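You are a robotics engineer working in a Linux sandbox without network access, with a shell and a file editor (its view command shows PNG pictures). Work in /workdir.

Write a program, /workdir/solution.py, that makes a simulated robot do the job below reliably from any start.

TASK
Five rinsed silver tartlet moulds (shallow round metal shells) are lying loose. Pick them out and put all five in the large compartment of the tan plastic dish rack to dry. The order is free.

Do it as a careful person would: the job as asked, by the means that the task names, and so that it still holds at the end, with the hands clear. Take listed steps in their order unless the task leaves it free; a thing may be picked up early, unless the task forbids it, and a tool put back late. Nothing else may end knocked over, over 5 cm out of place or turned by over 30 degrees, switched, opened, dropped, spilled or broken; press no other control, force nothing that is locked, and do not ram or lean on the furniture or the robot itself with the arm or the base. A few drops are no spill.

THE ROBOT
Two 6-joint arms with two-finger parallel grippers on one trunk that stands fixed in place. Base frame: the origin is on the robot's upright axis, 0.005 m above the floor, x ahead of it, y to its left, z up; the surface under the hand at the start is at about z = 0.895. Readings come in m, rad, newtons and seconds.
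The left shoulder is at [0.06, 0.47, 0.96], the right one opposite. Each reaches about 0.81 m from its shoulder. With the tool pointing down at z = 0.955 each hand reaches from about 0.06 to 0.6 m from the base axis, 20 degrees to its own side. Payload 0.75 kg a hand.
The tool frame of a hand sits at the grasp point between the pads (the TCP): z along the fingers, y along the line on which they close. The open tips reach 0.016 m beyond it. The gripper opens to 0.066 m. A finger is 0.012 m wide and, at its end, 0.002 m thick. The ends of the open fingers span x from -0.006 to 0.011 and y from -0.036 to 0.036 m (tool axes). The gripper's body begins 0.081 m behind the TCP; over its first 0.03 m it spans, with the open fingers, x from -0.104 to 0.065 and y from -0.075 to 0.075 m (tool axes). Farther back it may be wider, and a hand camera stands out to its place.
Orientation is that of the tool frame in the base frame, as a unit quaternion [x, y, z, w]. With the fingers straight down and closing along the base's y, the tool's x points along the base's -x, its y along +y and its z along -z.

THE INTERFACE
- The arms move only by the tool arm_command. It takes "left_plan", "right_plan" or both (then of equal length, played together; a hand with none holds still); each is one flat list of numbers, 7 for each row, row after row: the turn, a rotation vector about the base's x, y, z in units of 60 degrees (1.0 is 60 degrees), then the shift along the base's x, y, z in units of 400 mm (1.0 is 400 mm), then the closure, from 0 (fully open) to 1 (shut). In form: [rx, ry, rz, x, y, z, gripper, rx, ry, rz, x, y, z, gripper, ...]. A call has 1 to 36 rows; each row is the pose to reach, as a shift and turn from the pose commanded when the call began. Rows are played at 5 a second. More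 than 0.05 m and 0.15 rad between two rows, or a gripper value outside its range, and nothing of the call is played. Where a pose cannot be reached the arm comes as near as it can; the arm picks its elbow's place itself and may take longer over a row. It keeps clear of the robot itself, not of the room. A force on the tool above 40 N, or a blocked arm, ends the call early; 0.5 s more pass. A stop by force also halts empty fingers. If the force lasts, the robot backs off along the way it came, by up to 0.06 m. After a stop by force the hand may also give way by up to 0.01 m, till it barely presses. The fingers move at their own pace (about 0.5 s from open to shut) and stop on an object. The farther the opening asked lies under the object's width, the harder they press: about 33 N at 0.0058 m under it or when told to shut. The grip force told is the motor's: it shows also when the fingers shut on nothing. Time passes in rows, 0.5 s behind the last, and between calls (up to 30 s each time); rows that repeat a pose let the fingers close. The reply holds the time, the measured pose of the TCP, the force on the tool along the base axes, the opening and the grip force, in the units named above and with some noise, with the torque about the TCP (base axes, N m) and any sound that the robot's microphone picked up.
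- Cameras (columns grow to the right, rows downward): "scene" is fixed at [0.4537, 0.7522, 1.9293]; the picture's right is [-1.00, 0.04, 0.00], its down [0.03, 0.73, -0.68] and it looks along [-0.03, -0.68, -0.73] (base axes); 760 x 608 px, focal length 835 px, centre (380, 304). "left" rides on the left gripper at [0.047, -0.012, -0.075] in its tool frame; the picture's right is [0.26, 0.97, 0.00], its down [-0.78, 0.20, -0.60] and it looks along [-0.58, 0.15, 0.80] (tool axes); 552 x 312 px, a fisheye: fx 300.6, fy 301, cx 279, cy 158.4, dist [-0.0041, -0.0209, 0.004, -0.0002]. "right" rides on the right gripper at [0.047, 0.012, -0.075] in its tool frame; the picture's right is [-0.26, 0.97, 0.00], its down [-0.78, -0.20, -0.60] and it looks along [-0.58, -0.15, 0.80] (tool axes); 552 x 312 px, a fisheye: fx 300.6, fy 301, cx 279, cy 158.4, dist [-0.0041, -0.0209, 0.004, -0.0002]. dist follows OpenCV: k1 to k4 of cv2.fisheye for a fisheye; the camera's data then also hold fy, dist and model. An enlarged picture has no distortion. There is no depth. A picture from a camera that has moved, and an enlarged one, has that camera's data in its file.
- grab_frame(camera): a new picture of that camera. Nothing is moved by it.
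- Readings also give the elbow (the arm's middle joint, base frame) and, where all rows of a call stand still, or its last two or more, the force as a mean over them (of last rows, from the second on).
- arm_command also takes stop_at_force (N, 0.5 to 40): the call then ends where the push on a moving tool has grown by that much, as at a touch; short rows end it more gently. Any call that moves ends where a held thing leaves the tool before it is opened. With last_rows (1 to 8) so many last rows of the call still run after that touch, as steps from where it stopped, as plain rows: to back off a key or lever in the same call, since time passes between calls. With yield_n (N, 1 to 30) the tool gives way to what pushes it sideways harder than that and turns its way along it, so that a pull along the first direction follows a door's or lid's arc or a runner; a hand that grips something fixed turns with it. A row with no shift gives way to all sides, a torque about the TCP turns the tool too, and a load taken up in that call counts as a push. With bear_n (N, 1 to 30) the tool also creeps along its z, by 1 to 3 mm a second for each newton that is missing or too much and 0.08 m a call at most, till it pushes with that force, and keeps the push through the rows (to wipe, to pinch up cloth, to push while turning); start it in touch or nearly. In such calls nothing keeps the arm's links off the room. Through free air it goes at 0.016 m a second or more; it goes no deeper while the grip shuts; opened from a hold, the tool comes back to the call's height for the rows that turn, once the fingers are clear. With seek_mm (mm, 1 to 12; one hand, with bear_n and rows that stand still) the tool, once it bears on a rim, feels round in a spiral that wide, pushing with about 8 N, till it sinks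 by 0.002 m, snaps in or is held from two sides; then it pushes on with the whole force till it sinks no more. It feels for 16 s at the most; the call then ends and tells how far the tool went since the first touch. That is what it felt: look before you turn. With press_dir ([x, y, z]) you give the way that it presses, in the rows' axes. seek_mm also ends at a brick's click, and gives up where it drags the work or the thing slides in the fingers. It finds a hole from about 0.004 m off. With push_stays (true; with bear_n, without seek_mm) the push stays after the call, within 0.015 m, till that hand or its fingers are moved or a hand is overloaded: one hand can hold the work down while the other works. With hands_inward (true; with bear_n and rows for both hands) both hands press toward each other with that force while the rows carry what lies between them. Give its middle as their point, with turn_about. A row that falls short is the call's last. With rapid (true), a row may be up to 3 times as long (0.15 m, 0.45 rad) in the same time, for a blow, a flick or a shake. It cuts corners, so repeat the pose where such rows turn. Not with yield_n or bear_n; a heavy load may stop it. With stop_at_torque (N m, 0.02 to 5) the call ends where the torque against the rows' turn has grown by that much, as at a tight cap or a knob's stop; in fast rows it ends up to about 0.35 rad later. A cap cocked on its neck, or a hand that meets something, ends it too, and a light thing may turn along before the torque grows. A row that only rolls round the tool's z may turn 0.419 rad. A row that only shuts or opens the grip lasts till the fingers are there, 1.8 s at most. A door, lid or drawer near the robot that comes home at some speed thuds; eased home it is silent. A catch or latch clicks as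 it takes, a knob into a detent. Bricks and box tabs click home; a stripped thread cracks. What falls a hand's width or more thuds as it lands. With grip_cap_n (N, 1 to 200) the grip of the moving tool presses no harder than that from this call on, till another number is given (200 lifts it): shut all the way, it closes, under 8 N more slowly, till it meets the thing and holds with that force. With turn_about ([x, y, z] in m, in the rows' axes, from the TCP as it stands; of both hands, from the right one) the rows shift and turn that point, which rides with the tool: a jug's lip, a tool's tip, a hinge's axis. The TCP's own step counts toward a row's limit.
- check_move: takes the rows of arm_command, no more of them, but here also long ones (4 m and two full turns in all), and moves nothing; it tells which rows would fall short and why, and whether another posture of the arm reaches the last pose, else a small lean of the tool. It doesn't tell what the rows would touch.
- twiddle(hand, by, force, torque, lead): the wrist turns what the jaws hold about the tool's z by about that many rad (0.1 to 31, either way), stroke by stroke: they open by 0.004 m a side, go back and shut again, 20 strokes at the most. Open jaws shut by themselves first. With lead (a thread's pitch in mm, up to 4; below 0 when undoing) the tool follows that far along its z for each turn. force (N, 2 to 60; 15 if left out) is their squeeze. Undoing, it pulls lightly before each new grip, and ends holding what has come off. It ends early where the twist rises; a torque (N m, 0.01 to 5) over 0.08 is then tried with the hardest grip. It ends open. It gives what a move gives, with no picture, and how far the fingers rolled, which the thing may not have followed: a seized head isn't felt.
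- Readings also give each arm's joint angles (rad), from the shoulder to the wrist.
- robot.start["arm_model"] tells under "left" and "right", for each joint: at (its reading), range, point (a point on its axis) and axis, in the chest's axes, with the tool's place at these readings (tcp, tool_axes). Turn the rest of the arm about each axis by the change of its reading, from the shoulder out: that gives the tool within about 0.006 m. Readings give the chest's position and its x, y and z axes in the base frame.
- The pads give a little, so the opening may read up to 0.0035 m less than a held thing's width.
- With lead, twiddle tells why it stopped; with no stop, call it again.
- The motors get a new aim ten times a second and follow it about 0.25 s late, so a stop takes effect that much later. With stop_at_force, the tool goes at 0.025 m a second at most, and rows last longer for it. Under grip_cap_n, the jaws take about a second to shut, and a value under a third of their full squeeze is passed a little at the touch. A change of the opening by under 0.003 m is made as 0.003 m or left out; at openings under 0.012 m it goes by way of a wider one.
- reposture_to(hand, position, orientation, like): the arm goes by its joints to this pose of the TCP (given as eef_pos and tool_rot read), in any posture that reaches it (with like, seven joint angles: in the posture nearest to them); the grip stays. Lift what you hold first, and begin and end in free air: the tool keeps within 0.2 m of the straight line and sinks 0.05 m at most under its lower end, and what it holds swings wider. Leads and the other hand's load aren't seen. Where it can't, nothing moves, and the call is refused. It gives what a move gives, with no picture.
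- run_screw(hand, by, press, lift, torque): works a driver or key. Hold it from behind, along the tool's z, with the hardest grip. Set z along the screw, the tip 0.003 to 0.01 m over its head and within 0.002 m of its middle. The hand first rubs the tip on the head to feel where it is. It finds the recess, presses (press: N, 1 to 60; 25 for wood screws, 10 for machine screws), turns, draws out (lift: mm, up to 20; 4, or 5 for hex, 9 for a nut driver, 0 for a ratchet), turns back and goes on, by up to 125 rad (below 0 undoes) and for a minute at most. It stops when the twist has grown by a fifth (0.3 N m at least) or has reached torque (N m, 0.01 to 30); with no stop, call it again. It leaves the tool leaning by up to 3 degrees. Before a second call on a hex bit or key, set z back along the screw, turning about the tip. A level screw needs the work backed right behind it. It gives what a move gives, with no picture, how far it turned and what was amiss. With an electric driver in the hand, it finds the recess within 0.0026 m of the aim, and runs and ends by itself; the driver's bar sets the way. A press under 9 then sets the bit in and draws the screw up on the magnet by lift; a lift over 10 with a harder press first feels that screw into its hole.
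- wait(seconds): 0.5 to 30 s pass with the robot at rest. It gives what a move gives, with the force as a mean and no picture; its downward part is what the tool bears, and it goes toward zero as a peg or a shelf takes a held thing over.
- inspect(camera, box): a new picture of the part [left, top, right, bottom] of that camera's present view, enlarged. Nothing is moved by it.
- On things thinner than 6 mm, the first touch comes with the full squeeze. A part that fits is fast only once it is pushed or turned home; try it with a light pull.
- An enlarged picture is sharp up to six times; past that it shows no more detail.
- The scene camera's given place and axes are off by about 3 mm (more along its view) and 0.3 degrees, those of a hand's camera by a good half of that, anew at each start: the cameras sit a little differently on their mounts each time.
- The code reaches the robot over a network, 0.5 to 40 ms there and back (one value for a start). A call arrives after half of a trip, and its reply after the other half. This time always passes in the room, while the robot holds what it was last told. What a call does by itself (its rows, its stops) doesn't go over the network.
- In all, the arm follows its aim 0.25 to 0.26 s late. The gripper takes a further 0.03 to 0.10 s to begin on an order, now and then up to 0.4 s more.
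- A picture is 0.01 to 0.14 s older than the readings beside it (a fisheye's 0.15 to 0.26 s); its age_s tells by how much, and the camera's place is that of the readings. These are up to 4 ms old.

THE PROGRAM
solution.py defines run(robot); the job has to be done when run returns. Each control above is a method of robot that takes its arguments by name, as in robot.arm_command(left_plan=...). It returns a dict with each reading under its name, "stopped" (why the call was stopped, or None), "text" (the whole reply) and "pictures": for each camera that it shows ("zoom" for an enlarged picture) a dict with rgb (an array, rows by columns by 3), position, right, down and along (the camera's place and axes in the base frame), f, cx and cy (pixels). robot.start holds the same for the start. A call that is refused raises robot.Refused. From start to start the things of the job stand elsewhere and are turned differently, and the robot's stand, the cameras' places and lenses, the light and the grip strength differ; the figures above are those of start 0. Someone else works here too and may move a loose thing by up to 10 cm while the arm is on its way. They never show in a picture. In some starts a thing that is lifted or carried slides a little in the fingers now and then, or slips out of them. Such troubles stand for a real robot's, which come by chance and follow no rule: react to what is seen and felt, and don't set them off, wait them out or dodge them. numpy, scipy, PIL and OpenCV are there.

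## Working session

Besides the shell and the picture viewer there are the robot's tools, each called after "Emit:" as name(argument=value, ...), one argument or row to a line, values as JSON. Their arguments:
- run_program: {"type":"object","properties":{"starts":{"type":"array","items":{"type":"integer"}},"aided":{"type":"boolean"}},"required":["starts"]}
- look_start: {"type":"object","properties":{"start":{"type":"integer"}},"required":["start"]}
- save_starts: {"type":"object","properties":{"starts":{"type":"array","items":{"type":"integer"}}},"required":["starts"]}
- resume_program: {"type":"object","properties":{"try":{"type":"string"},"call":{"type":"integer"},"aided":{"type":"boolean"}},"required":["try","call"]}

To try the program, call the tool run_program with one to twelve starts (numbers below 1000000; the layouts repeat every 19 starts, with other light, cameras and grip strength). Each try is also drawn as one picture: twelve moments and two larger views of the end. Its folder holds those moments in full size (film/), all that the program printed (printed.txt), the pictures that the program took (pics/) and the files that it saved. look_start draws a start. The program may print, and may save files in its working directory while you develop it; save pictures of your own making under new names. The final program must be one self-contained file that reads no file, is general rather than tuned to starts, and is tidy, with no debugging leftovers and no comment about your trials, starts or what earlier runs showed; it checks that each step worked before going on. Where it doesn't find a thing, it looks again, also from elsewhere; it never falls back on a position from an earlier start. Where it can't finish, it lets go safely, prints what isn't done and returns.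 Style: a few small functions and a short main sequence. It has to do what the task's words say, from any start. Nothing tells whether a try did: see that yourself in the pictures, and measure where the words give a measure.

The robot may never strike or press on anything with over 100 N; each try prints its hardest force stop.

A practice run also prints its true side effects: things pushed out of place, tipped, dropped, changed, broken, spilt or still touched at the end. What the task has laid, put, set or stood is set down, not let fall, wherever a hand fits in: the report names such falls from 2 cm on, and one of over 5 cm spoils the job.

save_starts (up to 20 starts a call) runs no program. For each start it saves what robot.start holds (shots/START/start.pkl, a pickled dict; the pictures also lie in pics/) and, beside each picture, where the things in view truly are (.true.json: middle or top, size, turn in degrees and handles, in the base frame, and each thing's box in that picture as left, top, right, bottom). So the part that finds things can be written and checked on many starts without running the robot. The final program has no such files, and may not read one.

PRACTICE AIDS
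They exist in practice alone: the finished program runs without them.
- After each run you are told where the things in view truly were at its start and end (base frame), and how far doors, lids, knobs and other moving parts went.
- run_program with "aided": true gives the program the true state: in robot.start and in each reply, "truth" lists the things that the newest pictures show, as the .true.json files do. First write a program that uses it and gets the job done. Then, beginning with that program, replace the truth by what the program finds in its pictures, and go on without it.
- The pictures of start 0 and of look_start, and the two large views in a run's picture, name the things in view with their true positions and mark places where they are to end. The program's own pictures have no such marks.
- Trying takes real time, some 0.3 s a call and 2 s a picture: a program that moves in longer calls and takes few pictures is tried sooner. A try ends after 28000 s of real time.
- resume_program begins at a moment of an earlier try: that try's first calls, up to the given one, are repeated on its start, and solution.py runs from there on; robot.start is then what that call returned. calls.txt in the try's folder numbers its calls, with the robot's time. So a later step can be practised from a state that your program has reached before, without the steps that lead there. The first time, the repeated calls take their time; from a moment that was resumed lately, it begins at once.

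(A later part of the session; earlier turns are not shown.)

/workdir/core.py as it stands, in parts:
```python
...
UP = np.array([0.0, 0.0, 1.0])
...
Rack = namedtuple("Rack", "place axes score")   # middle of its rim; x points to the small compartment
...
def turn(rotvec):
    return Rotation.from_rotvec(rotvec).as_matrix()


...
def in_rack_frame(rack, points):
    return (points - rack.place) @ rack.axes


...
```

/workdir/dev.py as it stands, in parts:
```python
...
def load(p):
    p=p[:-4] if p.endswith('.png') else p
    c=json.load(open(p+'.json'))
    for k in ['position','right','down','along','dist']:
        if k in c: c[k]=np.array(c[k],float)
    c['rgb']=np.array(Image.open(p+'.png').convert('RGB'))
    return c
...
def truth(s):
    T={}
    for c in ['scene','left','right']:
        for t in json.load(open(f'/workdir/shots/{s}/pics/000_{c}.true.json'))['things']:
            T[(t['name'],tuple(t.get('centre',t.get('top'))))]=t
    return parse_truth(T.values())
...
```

```bash
cd /workdir; for s in 130 132; do echo "=== $s"; grep -v " rack \|reading_error" runs/021_start$s/log.txt | cut -c1-170; done
```

```text
=== 130
   #8 stock loose [(459, 233, 0.68), (318, 144, 0.66), (607, 166, 0.56), (412, 138, 0.56), (353, 228, 0.53), (336, 85, 0.34)] stowed [] FALSE [[336, 85, 924]]
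#8 CHOOSE left [353, 228, 924] [-130.   31.]
   #12 near [356, 224, 925] sc 0.69 tilt 8 err [-2, 2, -8] ttilt 0
   #15 near [354, 219, 924] sc 0.63 tilt 6 err [-4, -3, -9] ttilt 0
   #16 go err [0, 1, 6] 0.008
   #22 held [354, 219, 1029] sc 0.65 tilt 5 err [-1, 0, -7] ttilt 3 tool [2, 34, 23] w 0.0041
#23 PASS left Grip(hand='right', side=-1)
   #26 held [331, -26, 1026] sc 0.62 tilt 4 err [-3, -1, -11] ttilt 3 tool [3, 34, 24] w 0.0041
   #30 near [334, -22, 1042] sc 0.61 tilt 1 err [-1, 4, 4] ttilt 3
   #33 near [335, -20, 1041] sc 0.67 tilt 2 err [0, 6, 3] ttilt 3
   #41 held [337, -25, 1043] sc 0.71 tilt 7 err [-4, 3, 4] ttilt 8 tool [5, -36, 15] w 0.0027
#42 PUT right [-118, -97, -14] [  7. -31.]
#44 SLIP at [369, -165, 1036]
the right arm stopped: emulated slip
   #51 TRUE changed [('tart', [389, -200, 961], 0)]
   #51 stock loose [(460, 224, 0.68), (318, 135, 0.66), (412, 129, 0.59), (607, 157, 0.56), (337, 76, 0.35)] stowed [[-109, -76]] FALSE [[337, 76, 924]]
#51 CHOOSE left [318, 135, 924] [-142.   31.]
   #55 near [321, 140, 926] sc 0.67 tilt 7 err [-1, 2, -7] ttilt 0
   #58 near [317, 137, 924] sc 0.65 tilt 6 err [-5, -1, -9] ttilt 0
   #64 held [321, 146, 1037] sc 0.74 tilt 4 err [-1, 1, -5] ttilt 4 tool [11, 33, 15] w 0.002
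   #65 TRUE changed [('tart', [420, 132, 921], 0)]
#65 PASS left Grip(hand='right', side=-1)
   #68 held [337, -16, 1034] sc 0.64 tilt 4 err [-4, 1, -8] ttilt 4 tool [11, 33, 15] w 0.0017
   #72 near [342, -10, 1044] sc 0.67 tilt 2 err [0, 7, 2] ttilt 4
   #75 near [340, -12, 1046] sc 0.68 tilt 3 err [-2, 4, 4] ttilt 4
   #83 held [337, -14, 1048] sc 0.72 tilt 1 err [-4, 3, 5] ttilt 1 tool [-3, -35, 17] w 0.0017
#84 PUT right [17, 38, -14] [133. -31.]
   #89 held [480, -70, 1021] sc 0.77 tilt 0 err [-4, 3, 5] ttilt 1 tool [-2, -35, 17] w 0.0017
   #96 near [489, -58, 976] sc 0.72 tilt 3 err [-1, 7, 3] ttilt 0
   #100 TRUE changed [('tart', [490, -64, 961], 0)]
   #100 stock loose [(460, 224, 0.68), (416, 130, 0.58), (607, 158, 0.56)] stowed [[-109, -76], [18, 38]]
#100 CHOOSE left [460, 224, 924] [-122.   31.]
   #104 near [458, 224, 926] sc 0.77 tilt 7 err [-5, -3, -7] ttilt 0
   #107 near [456, 220, 925] sc 0.67 tilt 7 err [-7, -7, -8] ttilt 0
   #108 go err [0, 0, 5] 0.008
#112 SLIP at [421, 240, 966]
the left arm stopped: emulated slip
   #119 TRUE changed [('tart', [459, 228, 921], 0)]
   #119 stock loose [(455, 224, 0.69), (415, 130, 0.58), (607, 157, 0.56)] stowed [[-109, -76], [18, 38]]
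#119 CHOOSE left [455, 224, 924] [-122.   31.]
   #123 near [454, 224, 926] sc 0.78 tilt 7 err [-4, -2, -7] ttilt 0
   #126 near [452, 220, 924] sc 0.69 tilt 7 err [-6, -7, -9] ttilt 0
   #127 go err [1, 2, 6] 0.008
   #133 held [449, 217, 1028] sc 0.67 tilt 7 err [-5, -1, -6] ttilt 2 tool [-4, 33, 23] w 0.0017
#134 PASS left Grip(hand='right', side=-1)
   #138 held [321, -26, 1024] sc 0.61 tilt 6 err [-4, 1, -12] ttilt 2 tool [-4, 33, 24] w 0.0017
   #142 near [326, -20, 1038] sc 0.57 tilt 1 err [1, 7, 2] ttilt 2
   #145 near [325, -21, 1038] sc 0.62 tilt 1 err [-1, 6, 2] ttilt 2
   #153 held [321, -28, 1043] sc 0.72 tilt 3 err [-5, 0, 6] ttilt 2 tool [2, -35, 11] w 0.0037
#154 PUT right [17, -97, -14] [ 51. -31.]
   #159 held [504, -205, 1027] sc 0.70 tilt 4 err [-4, 10, 6] ttilt 5 tool [2, -36, 11] w 0.0037
#161 SLIP at [479, -179, 1004]
the right arm stopped: emulated slip
   #168 TRUE changed [('tart', [508, -200, 961], 0)]
   #168 stock loose [(414, 127, 0.58), (605, 155, 0.56)] stowed [[-109, -76], [18, 38]]
#168 CHOOSE left [414, 127, 924] [-134.   31.]
   #172 near [417, 129, 924] sc 0.65 tilt 6 err [-3, -2, -9] ttilt 0
   #175 near [413, 127, 925] sc 0.63 tilt 6 err [-6, -4, -8] ttilt 0
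   #182 held [417, 132, 1033] sc 0.68 tilt 6 err [-3, -2, -6] ttilt 2 tool [8, 34, 21] w 0.0037
#183 PASS left Grip(hand='right', side=-1)
   #186 held [334, -23, 1028] sc 0.58 tilt 6 err [-3, 0, -12] ttilt 2 tool [8, 34, 22] w 0.0037
   #190 near [339, -16, 1042] sc 0.70 tilt 1 err [0, 6, 2] ttilt 2
   #193 near [337, -16, 1042] sc 0.69 tilt 1 err [-1, 6, 2] ttilt 2
   #201 held [334, -19, 1044] sc 0.69 tilt 1 err [-4, 2, 4] ttilt 1 tool [-3, -36, 14] w 0.0037
#202 PUT right [17, -97, -14] [ 51. -31.]
   #207 held [506, -202, 1026] sc 0.61 tilt 2 err [-4, 9, 7] ttilt 4 tool [-3, -36, 14] w 0.0037
   #209 go err [2, 2, 25] 0.008
   #214 near [510, -197, 981] sc 0.52 tilt 3 err [3, 7, -2] ttilt 8
   #218 TRUE changed [('tart', [508, -204, 971], 8), ('tart', [510, -205, 961], 0)]
   #218 stock loose [(604, 154, 0.56)] stowed [[-110, -74], [18, 37], [20, -90]]
#218 CHOOSE left [604, 154, 924] [-120.   31.]
   #222 near [606, 152, 923] sc 0.68 tilt 8 err [-3, -6, -10] ttilt 0
   #225 near [603, 150, 924] sc 0.67 tilt 7 err [-7, -9, -9] ttilt 0
   #226 go err [1, 0, 6] 0.008
   #232 held [607, 157, 1034] sc 0.70 tilt 7 err [-5, -5, -5] ttilt 3 tool [10, 33, 20] w 0.0017
#233 PASS left Grip(hand='right', side=-1)
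   #237 held [332, -18, 1033] sc 0.64 tilt 6 err [-3, 2, -8] ttilt 3 tool [12, 33, 18] w 0.0017
   #241 near [335, -15, 1046] sc 0.69 tilt 2 err [-1, 4, 5] ttilt 3
   #244 near [335, -14, 1045] sc 0.68 tilt 1 err [-1, 5, 4] ttilt 3
   #252 held [333, -15, 1046] sc 0.73 tilt 2 err [-3, 3, 3] ttilt 1 tool [-1, -35, 17] w 0.0017
#253 PUT right [-118, 38, -14] [-118.  -25.]
   #259 held [352, -100, 1018] sc 0.73 tilt 6 err [1, 4, -3] ttilt 3 tool [0, -36, 17] w 0.0017
   #265 near [354, -104, 967] sc 0.66 tilt 1 err [1, 3, -6] ttilt 0
   #270 TRUE changed [('tart', [486, -65, 961], 0), ('dish', [439, -115, 913], None), ('tart', [386, -202, 961], 0), ('tart', [505, -204, 971], 8), ('tart', [506, -205, 9
   #270 stock loose [] stowed [[-123, 23], [15, 38], [-112, -76], [20, -90]]
   #273 near [308, 71, 900] sc 0.43 tilt 1 err [-46, 178, -73] ttilt 0
#276 CHOOSE left [308, 71, 900] [-148.   31.]
   #280 near [336, 82, 919] sc 0.32 tilt 2 err [-18, 189, -54] ttilt 0
the left hand does not find the mould
   #284 stock loose [] stowed [[-122, 22], [-110, -76], [16, 38], [20, -90]]
   #287 near [308, 69, 898] sc 0.43 tilt 1 err [-46, 176, -75] ttilt 0
   #290 near [406, 106, 944] sc 0.46 tilt 2 err [-81, 171, -29] ttilt 0
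#293 CHOOSE left [406, 106, 944] [-136.   31.]
   #297 near [439, 92, 930] sc 0.42 tilt 1 err [-47, 157, -43] ttilt 0
   #300 near [436, 105, 930] sc 0.33 tilt 3 err [-50, 170, -43] ttilt 0
the left hand does not find the mould
   #304 stock loose [] stowed [[-122, 22], [-111, -76], [17, 38], [20, -90]]
   #307 near [308, 72, 904] sc 0.43 tilt 1 err [-46, 179, -69] ttilt 0
   #310 near [405, 110, 948] sc 0.44 tilt 1 err [-81, 175, -25] ttilt 0
   #313 near [520, 120, 924] sc 0.43 tilt 1 err [34, 185, -49] ttilt 0
#316 CHOOSE left [520, 120, 924] [-127.   31.]
   #320 near [541, 137, 943] sc 0.35 tilt 2 err [55, 202, -30] ttilt 0
the left hand does not find the mould
   #324 stock loose [] stowed [[-121, 22], [17, 38], [-110, -76], [20, -90]]
   #327 near [309, 70, 900] sc 0.43 tilt 2 err [-46, 177, -73] ttilt 0
   #330 near [406, 107, 944] sc 0.43 tilt 1 err [-80, 172, -29] ttilt 0
   #333 near [512, 127, 952] sc 0.49 tilt 2 err [26, 192, -21] ttilt 0
#336 CHOOSE left [512, 127, 952] [-127.   31.]
   #340 near [508, 88, 976] sc 0.38 tilt 1 err [22, 153, 3] ttilt 0
the left hand does not find the mould
   #344 stock loose [] stowed [[9, -93], [-121, 22], [18, 38], [-110, -76]]
   #347 near [308, 38, 924] sc 0.46 tilt 3 err [-45, 145, -49] ttilt 0
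#350 CHOOSE left [308, 38, 924] [-150.   31.]
   #354 near [321, 0, 943] sc 0.43 tilt 1 err [-33, 107, -30] ttilt 0
   #357 near [335, 2, 957] sc 0.49 tilt 1 err [-19, 109, -16] ttilt 0
the left hand shut on nothing
   #364 stock loose [] stowed [[-121, 22], [18, 38], [-110, -76], [9, -93]]
   #367 near [309, 68, 898] sc 0.44 tilt 1 err [-46, 175, -75] ttilt 0
   #370 near [404, 107, 953] sc 0.48 tilt 1 err [-82, 173, -20] ttilt 0
   #373 near [515, 125, 939] sc 0.43 tilt 1 err [29, 190, -34] ttilt 0
   #376 near [564, 98, 901] sc 0.32 tilt 0 err [78, 163, -72] ttilt 0
   #379 near [306, 130, 899] sc 0.47 tilt 2 err [-48, 237, -74] ttilt 0
#382 CHOOSE left [306, 130, 899] [-144.   31.]
   #386 near [330, 132, 927] sc 0.40 tilt 5 err [-25, 238, -46] ttilt 0
   #389 near [345, 137, 936] sc 0.33 tilt 5 err [-10, 243, -36] ttilt 0
the left hand does not find the mould
   #393 stock loose [] stowed [[-120, 22], [-110, -76], [18, 38], [9, -93]]
   #396 near [309, 68, 897] sc 0.43 tilt 1 err [-45, 176, -76] ttilt 0
   #399 near [405, 108, 945] sc 0.42 tilt 1 err [-81, 173, -28] ttilt 0
   #402 near [517, 125, 930] sc 0.44 tilt 1 err [31, 190, -43] ttilt 0
   #405 near [564, 98, 902] sc 0.36 tilt 1 err [78, 163, -71] ttilt 0
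   #408 near [304, 139, 912] sc 0.46 tilt 0 err [-50, 246, -61] ttilt 0
   #411 near [294, 238, 953] sc 0.36 tilt 1 err [-60, 345, -20] ttilt 0
   #414 near [499, 149, 952] sc 0.45 tilt 2 err [13, 214, -21] ttilt 0
#417 CHOOSE left [499, 149, 952] [-126.   31.]
   #421 near [501, 154, 950] sc 0.35 tilt 1 err [15, 219, -23] ttilt 0
the left hand does not find the mould
   #425 stock loose [] stowed [[-120, 22], [-110, -76], [18, 38], [9, -93]]
   #428 near [308, 32, 918] sc 0.43 tilt 4 err [-45, 138, -55] ttilt 0
   #431 near [405, 109, 954] sc 0.48 tilt 1 err [-81, 174, -19] ttilt 0
   #434 near [515, 125, 939] sc 0.43 tilt 1 err [29, 190, -34] ttilt 0
   #437 near [563, 98, 901] sc 0.34 tilt 1 err [77, 163, -72] ttilt 0
   #440 near [304, 143, 916] sc 0.43 tilt 0 err [-50, 250, -57] ttilt 0
   #443 near [290, 244, 940] sc 0.31 tilt 2 err [-64, 351, -33] ttilt 0
   #446 near [499, 152, 952] sc 0.44 tilt 2 err [13, 217, -21] ttilt 0
   #449 near [460, 233, 929] sc 0.39 tilt 2 err [-26, 299, -44] ttilt 0
   #455 near [354, -100, 977] sc 0.73 tilt 3 err [0, 7, 4] ttilt 0
   #458 near [486, -60, 980] sc 0.72 tilt 1 err [0, 5, 7] ttilt 0
   #461 near [386, -197, 980] sc 0.74 tilt 3 err [0, 5, 7] ttilt 0
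   #464 near [508, -194, 987] sc 0.72 tilt 3 err [2, 10, 4] ttilt 8
Not done: 1 of the 5 moulds have not been seen in the large compartment.
maxF 36
=== 132
   #8 stock loose [(439, 142, 0.72), (544, 152, 0.71), (380, 233, 0.7), (487, 239, 0.69), (344, 148, 0.67)] stowed []
#8 CHOOSE left [380, 233, 924] [-126.   31.]
   #12 near [381, 250, 923] sc 0.71 tilt 4 err [3, 11, -9] ttilt 0
   #15 near [380, 247, 922] sc 0.66 tilt 2 err [2, 8, -10] ttilt 0
   #21 held [384, 251, 1033] sc 0.68 tilt 2 err [4, 9, -9] ttilt 4 tool [8, 37, 18] w 0.0034
#22 PASS left Grip(hand='right', side=-1)
#24 SLIP at [390, 12, 1028]
the left arm stopped: emulated slip
   #31 TRUE changed [('tart', [405, -25, 943], 7)]
   #31 stock loose [(543, 165, 0.69), (486, 252, 0.69), (438, 155, 0.67), (343, 161, 0.62)] stowed [[-121, 118]]
#31 CHOOSE left [343, 161, 922] [-138.   31.]
   #35 near [347, 167, 923] sc 0.71 tilt 4 err [5, 13, -9] ttilt 0
   #38 near [346, 164, 922] sc 0.57 tilt 2 err [4, 10, -10] ttilt 0
   #44 held [349, 168, 1038] sc 0.66 tilt 2 err [6, 9, -10] ttilt 5 tool [6, 37, 12] w 0.0037
#45 PASS left Grip(hand='right', side=-1)
#47 SLIP at [369, 71, 1030]
the left arm stopped: emulated slip
   #54 stock loose [(545, 167, 0.7), (488, 254, 0.69), (440, 157, 0.68)] stowed [[-121, 118]] MISS [[387, 29, 1010]]
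#54 CHOOSE left [488, 254, 922] [-117.   31.]
   #58 near [483, 252, 922] sc 0.65 tilt 2 err [0, 8, -10] ttilt 0
   #61 near [484, 250, 922] sc 0.69 tilt 2 err [1, 7, -10] ttilt 0
   #67 held [485, 250, 1031] sc 0.68 tilt 1 err [0, 8, -8] ttilt 2 tool [1, 35, 19] w 0.004
#68 PASS left Grip(hand='right', side=-1)
   #72 held [406, -32, 1031] sc 0.64 tilt 3 err [6, 9, -10] ttilt 3 tool [0, 37, 19] w 0.0034
   #76 near [399, -44, 1040] sc 0.65 tilt 1 err [0, -4, -1] ttilt 3
   #79 near [400, -44, 1039] sc 0.63 tilt 1 err [0, -4, -2] ttilt 3
   #87 held [398, -48, 1039] sc 0.71 tilt 1 err [-1, -7, 0] ttilt 1 tool [2, -33, 17] w 0.0015
#88 PUT right [17, -97, -14] [ 89. -31.]
   #93 held [586, -183, 1015] sc 0.69 tilt 2 err [-5, -2, -1] ttilt 2 tool [2, -33, 18] w 0.0015
#96 SLIP at [544, -184, 970]
the right arm stopped: emulated slip
   #98 held [581, -186, 971] sc 0.73 tilt 1 err [-5, -2, -2] ttilt 1 tool [1, -33, 18] w 0.0015
   #99 TRUE changed [('tart', [586, -185, 961], 1)]
#99 PUT right [17, -97, -14] [ 89. -31.]
   #105 held [586, -180, 1012] sc 0.72 tilt 0 err [-5, -2, -2] ttilt 1 tool [2, -33, 18] w 0.0015
   #111 near [579, -188, 970] sc 0.72 tilt 1 err [-3, -1, -2] ttilt 0
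   #115 TRUE changed [('tart', [582, -186, 960], 0)]
   #115 stock loose [(543, 165, 0.7), (438, 155, 0.68)] stowed [[13, -97], [-121, 118]] MISS [[387, 29, 1010]]
#115 CHOOSE left [438, 155, 922] [-130.   31.]
   #119 near [439, 157, 921] sc 0.70 tilt 3 err [4, 9, -11] ttilt 0
   #122 near [438, 155, 922] sc 0.62 tilt 3 err [4, 8, -10] ttilt 0
   #128 held [444, 162, 1035] sc 0.71 tilt 3 err [3, 10, -8] ttilt 5 tool [11, 36, 16] w 0.0022
#129 PASS left Grip(hand='right', side=1)
   #132 held [414, -26, 1032] sc 0.69 tilt 2 err [5, 9, -10] ttilt 5 tool [11, 36, 17] w 0.0022
   #136 near [409, -34, 1044] sc 0.65 tilt 3 err [0, 0, 2] ttilt 5
   #139 near [411, -34, 1041] sc 0.66 tilt 3 err [2, 0, -1] ttilt 5
   #147 held [406, -31, 1048] sc 0.53 tilt 3 err [0, 0, 2] ttilt 4 tool [6, 40, 14] w 0.0037
#148 PUT right [-118, -31, -14] [20. 25.]
   #153 held [437, -152, 1019] sc 0.58 tilt 5 err [2, -1, 4] ttilt 5 tool [5, 39, 12] w 0.0037
   #157 ['the right wrist leant on something, up to 8 N']
   #157 go err [-3, 7, -6] 0.008
   #158 ['the right wrist leant on something, up to 7 N']
   #159 near [442, -154, 973] sc 0.74 tilt 2 err [0, 1, 1] ttilt 0
   #160 ['the right wrist leant on something, up to 30 N']
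   #160 go err [-9, 10, -4] 0.024
   #161 ['the right wrist leant on something, up to 33 N', 'stopped in row 5 (right hand): the arm was blocked (hand on something outside); the commanded pose is now the 
the right arm stopped: stopped in row 5 (right hand): the arm was blocked (hand on something outside); the commanded pose is now the measured one
   #162 ['the right wrist leant on something, up to 13 N']
   #163 ['the right wrist leant on something, up to 4 N']
   #164 ['the right wrist leant on something, up to 4 N']
   #165 TRUE changed [('tart', [442, -154, 960], 0)]
   #165 stock loose [(543, 165, 0.7)] stowed [[12, -97], [-116, -32], [-121, 118]] MISS [[387, 29, 1010]]
#165 CHOOSE left [543, 165, 922] [-122.   31.]
   #169 near [542, 166, 922] sc 0.69 tilt 3 err [3, 8, -10] ttilt 0
   #172 near [540, 165, 922] sc 0.65 tilt 3 err [2, 7, -10] ttilt 0
   #178 held [545, 165, 1033] sc 0.58 tilt 2 err [2, 8, -9] ttilt 3 tool [4, 37, 21] w 0.004
#179 PASS left Grip(hand='right', side=-1)
   #183 held [412, -32, 1031] sc 0.64 tilt 3 err [6, 9, -10] ttilt 3 tool [5, 37, 20] w 0.004
   #187 near [405, -44, 1040] sc 0.66 tilt 2 err [0, -3, -1] ttilt 3
   #190 near [405, -44, 1039] sc 0.65 tilt 2 err [0, -4, -2] ttilt 3
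   #198 held [406, -53, 1041] sc 0.64 tilt 4 err [-3, -8, 0] ttilt 6 tool [7, -32, 15] w 0.0019
#199 PUT right [17, 38, -14] [100. -37.]
   #204 held [555, -58, 1019] sc 0.63 tilt 8 err [-5, -2, -2] ttilt 9 tool [8, -33, 17] w 0.0019
   #210 near [549, -56, 969] sc 0.76 tilt 0 err [-4, -2, -3] ttilt 0
   #214 TRUE changed [('tart', [553, -54, 960], 0)]
   #214 stock loose [] stowed [[-116, -32], [13, -97], [18, 38], [-121, 118]] MISS [[387, 29, 1010]]
   #217 near [316, 142, 927] sc 0.30 tilt 3 err [-71, 112, -83] ttilt 0
   #220 near [459, 106, 917] sc 0.37 tilt 3 err [71, 77, -93] ttilt 0
   #223 near [447, 114, 949] sc 0.27 tilt 2 err [60, 85, -61] ttilt 0
   #226 near [552, 123, 943] sc 0.35 tilt 2 err [0, 177, -29] ttilt 0
   #229 near [301, 219, 910] sc 0.23 tilt 0 err [-86, 190, -100] ttilt 0
   #232 near [485, 139, 941] sc 0.41 tilt 2 err [98, 109, -69] ttilt 0
#235 CHOOSE left [485, 139, 941] [-128.   31.]
   #239 near [520, 142, 942] sc 0.40 tilt 1 err [133, 113, -68] ttilt 0
the left hand does not find the mould
   #243 stock loose [] stowed [[-114, -32], [15, -97], [19, 38], [-121, 118]] MISS [[387, 29, 1010]]
   #246 near [315, 140, 926] sc 0.25 tilt 1 err [-72, 111, -84] ttilt 0
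   #249 near [489, 122, 937] sc 0.45 tilt 1 err [102, 94, -73] ttilt 0
   #252 near [567, 138, 945] sc 0.37 tilt 1 err [14, 192, -27] ttilt 0
   #255 near [553, 124, 947] sc 0.29 tilt 1 err [0, 177, -25] ttilt 0
   #258 near [302, 213, 906] sc 0.24 tilt 2 err [-85, 184, -104] ttilt 0
   #261 near [452, 144, 947] sc 0.35 tilt 4 err [64, 115, -63] ttilt 0
   #264 near [446, 257, 921] sc 0.32 tilt 0 err [59, 228, -89] ttilt 0
   #267 near [523, 269, 940] sc 0.17 tilt 0 err [136, 240, -70] ttilt 0
   #273 near [405, -29, 956] sc 0.70 tilt 6 err [0, -5, 1] ttilt 7
   #276 near [552, -57, 973] sc 0.75 tilt 2 err [-2, -3, 1] ttilt 0
   #279 near [440, -158, 972] sc 0.71 tilt 2 err [-2, -4, 0] ttilt 0
   #282 near [578, -186, 971] sc 0.73 tilt 3 err [-4, 0, -1] ttilt 0
Not done: 1 of the 5 moulds have not been seen in the large compartment.
maxF 31
```

View /workdir/runs/021_start132/film.png

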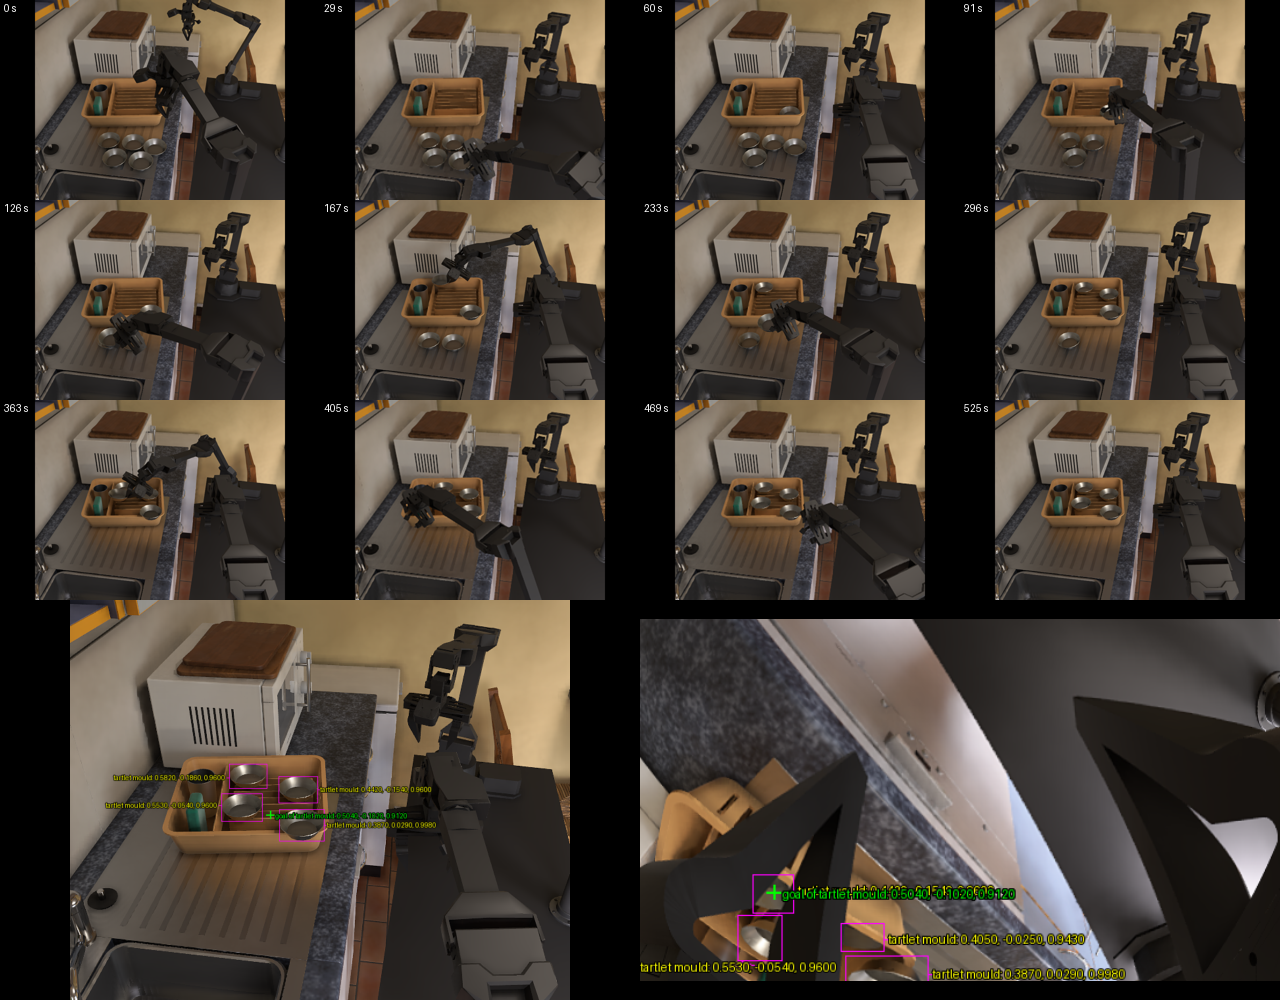

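```bash
cd /workdir && for s in 131 133 139 142; do echo "=== $s"; grep -A3 "SLIP" runs/021_start$s/log.txt | grep -v "emulated\| rack \|^--" | cut -c1-170; grep -v "^ \|^#" runs/021_start$s/log.txt | sort | uniq -c; done; echo; grep -l "leant" runs/*/log.txt; python - <<'E'
from dev import *; from core import *
import os
for s in range(19):
    T=json.load(open(f'shots/{s}/pics/000_scene.true.json'))
    T=T if isinstance(T,list) else T.get('things',T)
    M,r=truth(s); rack=Rack(r[:3],turn(r[3]*UP),1)
    d=[t for t in T if t['name']=='microwave door']; b=[t for t in T if t['name']=='chopping board']
    if d and b:
        a=np.radians(b[0]['yaw']+90); c=np.array(d[0]['centre'])+turn(a*UP)@[-.012,.17,0]
        print(s,(in_rack_frame(rack,c)*1000).round(), round(np.degrees(r[3]-a)))
E
```

```text
=== 131
#49 SLIP at [405, 138, 924]
   #51 held [436, 107, 919] sc 0.69 tilt 3 err [-3, 1, -3] ttilt 2 tool [-1, 35, 27] w 0.004
   #52 TRUE changed [('tart', [439, 106, 910], 2)]
#96 SLIP at [438, -72, 1018]
   #100 go err [-3, -2, 17] 0.024
#217 SLIP at [556, 51, 944]
   #224 TRUE changed [('tart', [590, 18, 908], 0)]
      1 maxF 32
      2 the left arm stopped: emulated slip
      1 the left arm stopped: stopped in row 7 (left hand): the held thing left the tool; the commanded pose is now the measured one
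      2 the left hand does not find the mould
      1 the right arm stopped: emulated slip
=== 133
#29 SLIP at [452, -186, 1006]
   #36 TRUE changed [('tart', [452, -225, 957], 0)]
#47 SLIP at [399, 202, 957]
   #54 TRUE changed [('tart', [433, 168, 917], 0)]
#95 SLIP at [539, -110, 970]
   #97 held [576, -95, 972] sc 0.78 tilt 2 err [-3, -1, 3] ttilt 3 tool [9, -35, 18] w 0.0017
   #98 TRUE changed [('tart', [580, -94, 957], 3)]
      1 maxF 32
      1 the left arm stopped: emulated slip
      2 the right arm stopped: emulated slip
=== 139
#29 SLIP at [402, -484, 991]
   #36 TRUE changed [('tart', [389, -523, 953], 0)]
#110 SLIP at [447, -308, 1026]
   #117 TRUE changed [('tart', [418, -334, 934], 33)]
      1 Not done: 1 of the 5 moulds have not been seen in the large compartment.
      1 maxF 30
      2 the right arm stopped: emulated slip
      2 the right hand does not find the mould
      1 the right hand fell short
=== 142
#30 SLIP at [470, -301, 967]
   #32 held [468, -339, 970] sc 0.70 tilt 3 err [6, 2, 2] ttilt 1 tool [0, -35, 17] w 0.002
   #33 TRUE changed [('tart', [462, -342, 956], 1)]
#191 SLIP at [634, 65, 970]
   #198 TRUE changed [('tart', [671, 27, 916], 0)]
#211 SLIP at [634, 69, 987]
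   #218 TRUE changed [('tart', [671, 33, 916], 0)]
      1 maxF 32
      2 the left arm stopped: emulated slip
      1 the right arm stopped: emulated slip

runs/021_start132/log.txt
0 [ -22. -214.   63.] -2
1 [ -17. -214.   62.] -2
2 [ -21. -182.   63.] 4
3 [ -18. -214.   62.] -2
4 [  -8. -171.   63.] -2
5 [ -18. -214.   62.] -2
6 [ -17. -213.   62.] -2
8 [ -22. -215.   62.] -2
9 [ -21. -214.   62.] -2
14 [ -17. -214.   63.] -2
18 [ -61. -167.   62.] 8
```

```bash
cd /workdir && grep -v "reading_error" runs/021_start131/log.txt | sed -n '/#9[0-6] /,/#14[0-9] /p' | cut -c1-190 | head -40; echo ======; grep -v " rack \|reading_error" runs/021_start139/log.txt | sed -n '/#110 /,$p' | cut -c1-190
```

```text
   #93 held [419, 2, 1019] sc 0.73 tilt 4 err [-3, -7, -2] ttilt 3 tool [-2, -33, 16] w 0.0019
   #94 rack [540, -200, 969] 0.51 err [0, 0, -6]
#94 PUT right [17, 38, -14] [121. -31.]
#96 SLIP at [438, -72, 1018]
the right arm stopped: emulated slip
   #100 go err [-3, -2, 17] 0.024
   #103 rack [540, -200, 969] 0.56 err [0, 0, -6]
   #103 stock loose [(479, 13, 0.79), (580, 125, 0.76), (582, 7, 0.57)] stowed [[-103, 128], [-120, -98]] MISS [[459, -33, 998]]
#103 CHOOSE left [479, 13, 915] [-137.   31.]
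   #107 near [480, 14, 914] sc 0.66 tilt 2 err [0, -1, -6] ttilt 0
   #110 near [479, 13, 915] sc 0.66 tilt 2 err [0, -2, -5] ttilt 0
   #117 held [483, 33, 1025] sc 0.72 tilt 2 err [-1, 2, -5] ttilt 1 tool [2, 35, 21] w 0.0042
   #118 TRUE changed [('tart', [459, -78, 934], 49)]
   #118 rack [540, -200, 969] 0.49 err [0, 0, -6]
#118 PASS left Grip(hand='right', side=-1)
   #121 held [429, 14, 1023] sc 0.69 tilt 3 err [-1, 4, -4] ttilt 0 tool [3, 35, 19] w 0.0042
   #125 near [430, 4, 1022] sc 0.63 tilt 1 err [0, -6, -5] ttilt 0
   #128 near [428, 6, 1022] sc 0.59 tilt 2 err [-1, -5, -5] ttilt 0
   #136 held [429, 5, 1025] sc 0.76 tilt 1 err [-3, -6, -3] ttilt 3 tool [4, -35, 19] w 0.0038
   #137 rack [540, -200, 969] 0.49 err [0, 0, -6]
#137 PUT right [17, 5, -14] [119. -31.]
   #140 rack [540, -200, 969] 0.45 err [0, 0, -6]
======
#110 SLIP at [447, -308, 1026]
the right arm stopped: emulated slip
   #117 TRUE changed [('tart', [418, -334, 934], 33)]
   #117 stock loose [(653, -197, 0.7)] stowed [[-117, -94], [20, -95], [16, 42]]
#117 CHOOSE right [653, -197, 924] [ 85. -37.]
   #121 near [626, -218, 934] sc 0.32 tilt 3 err [13, -80, 9] ttilt 0
the right hand does not find the mould
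   #125 TRUE changed [('tart', [613, -139, 913], 0)]
   #125 stock loose [(613, -139, 0.67)] stowed [[-117, -94], [20, -95], [16, 42]]
#125 CHOOSE right [613, -139, 924] [111. -31.]
   #129 near [613, -141, 922] sc 0.63 tilt 1 err [0, -2, -3] ttilt 0
   #132 near [613, -139, 921] sc 0.68 tilt 1 err [0, 0, -4] ttilt 0
   #138 held [618, -146, 1033] sc 0.63 tilt 1 err [-1, -1, -2] ttilt 2 tool [6, -36, 19] w 0.0037
#139 PUT right [-118, 38, -14] [-147.  -31.]
   #141 ['right hand out of reach, approached as far as the arm can: row 27 (row 27: joint 5 at its end (1 is at the shoulder); short by 0.003 m and 0.052 rad)']
   #142 ['right hand out of reach, approached as far as the arm can: row 1 (row 1: joint 5 at its end (1 is at the shoulder); short by 0.006 m and 0.052 rad)']
the right hand fell short
   #144 held [434, -332, 1029] sc 0.68 tilt 2 err [5, 3, 4] ttilt 1 tool [6, -36, 16] w 0.0037
#145 PUT right [-118, 38, -14] [-147.  -31.]
   #150 held [411, -384, 1019] sc 0.75 tilt 0 err [0, -3, -1] ttilt 0 tool [6, -36, 18] w 0.0037
   #157 near [403, -390, 981] sc 0.44 tilt 7 err [5, 0, 8] ttilt 29
   #162 TRUE changed [('tart', [419, -331, 932], 28), ('tart', [397, -389, 961], 29)]
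   #162 stock loose [] stowed [[-117, -94], [16, 43], [19, -94], [-116, 39]]
   #165 near [427, -140, 925] sc 0.34 tilt 1 err [8, 191, -19] ttilt 28
   #168 near [539, -164, 950] sc 0.36 tilt 0 err [120, 167, 6] ttilt 28
   #171 near [508, -160, 951] sc 0.31 tilt 1 err [89, 171, 7] ttilt 28
   #174 near [610, -171, 953] sc 0.35 tilt 2 err [75, 229, -12] ttilt 0
   #177 near [420, -124, 921] sc 0.31 tilt 0 err [1, 207, -23] ttilt 28
   #180 near [518, -144, 943] sc 0.41 tilt 1 err [99, 187, -1] ttilt 28
#183 CHOOSE right [518, -144, 943] [105. -31.]
   #187 near [531, -172, 958] sc 0.39 tilt 1 err [112, 160, 14] ttilt 28
the right hand does not find the mould
   #191 stock loose [] stowed [[-117, -94], [16, 42], [19, -95], [-116, 39]]
   #194 near [431, -152, 945] sc 0.27 tilt 2 err [13, 180, 1] ttilt 28
   #197 near [539, -163, 949] sc 0.37 tilt 1 err [120, 168, 5] ttilt 28
   #200 near [509, -157, 950] sc 0.28 tilt 1 err [90, 174, 6] ttilt 28
   #203 near [637, -212, 905] sc 0.25 tilt 1 err [102, 188, -60] ttilt 0
   #206 near [420, -123, 920] sc 0.32 tilt 1 err [1, 208, -24] ttilt 28
   #209 near [459, -58, 953] sc 0.33 tilt 5 err [40, 274, 9] ttilt 28
   #212 near [598, -153, 946] sc 0.34 tilt 2 err [178, 177, 2] ttilt 28
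   #215 near [678, -160, 936] sc 0.31 tilt 2 err [143, 241, -29] ttilt 0
   #218 near [410, -374, 947] sc 0.53 tilt 2 err [13, 15, -26] ttilt 29
   #221 near [534, -402, 963] sc 0.76 tilt 2 err [-1, -2, -2] ttilt 0
   #224 near [388, -524, 961] sc 0.67 tilt 1 err [0, -1, -4] ttilt 0
   #227 near [525, -539, 964] sc 0.69 tilt 1 err [-1, -2, -1] ttilt 0
Not done: 1 of the 5 moulds have not been seen in the large compartment.
maxF 30
```

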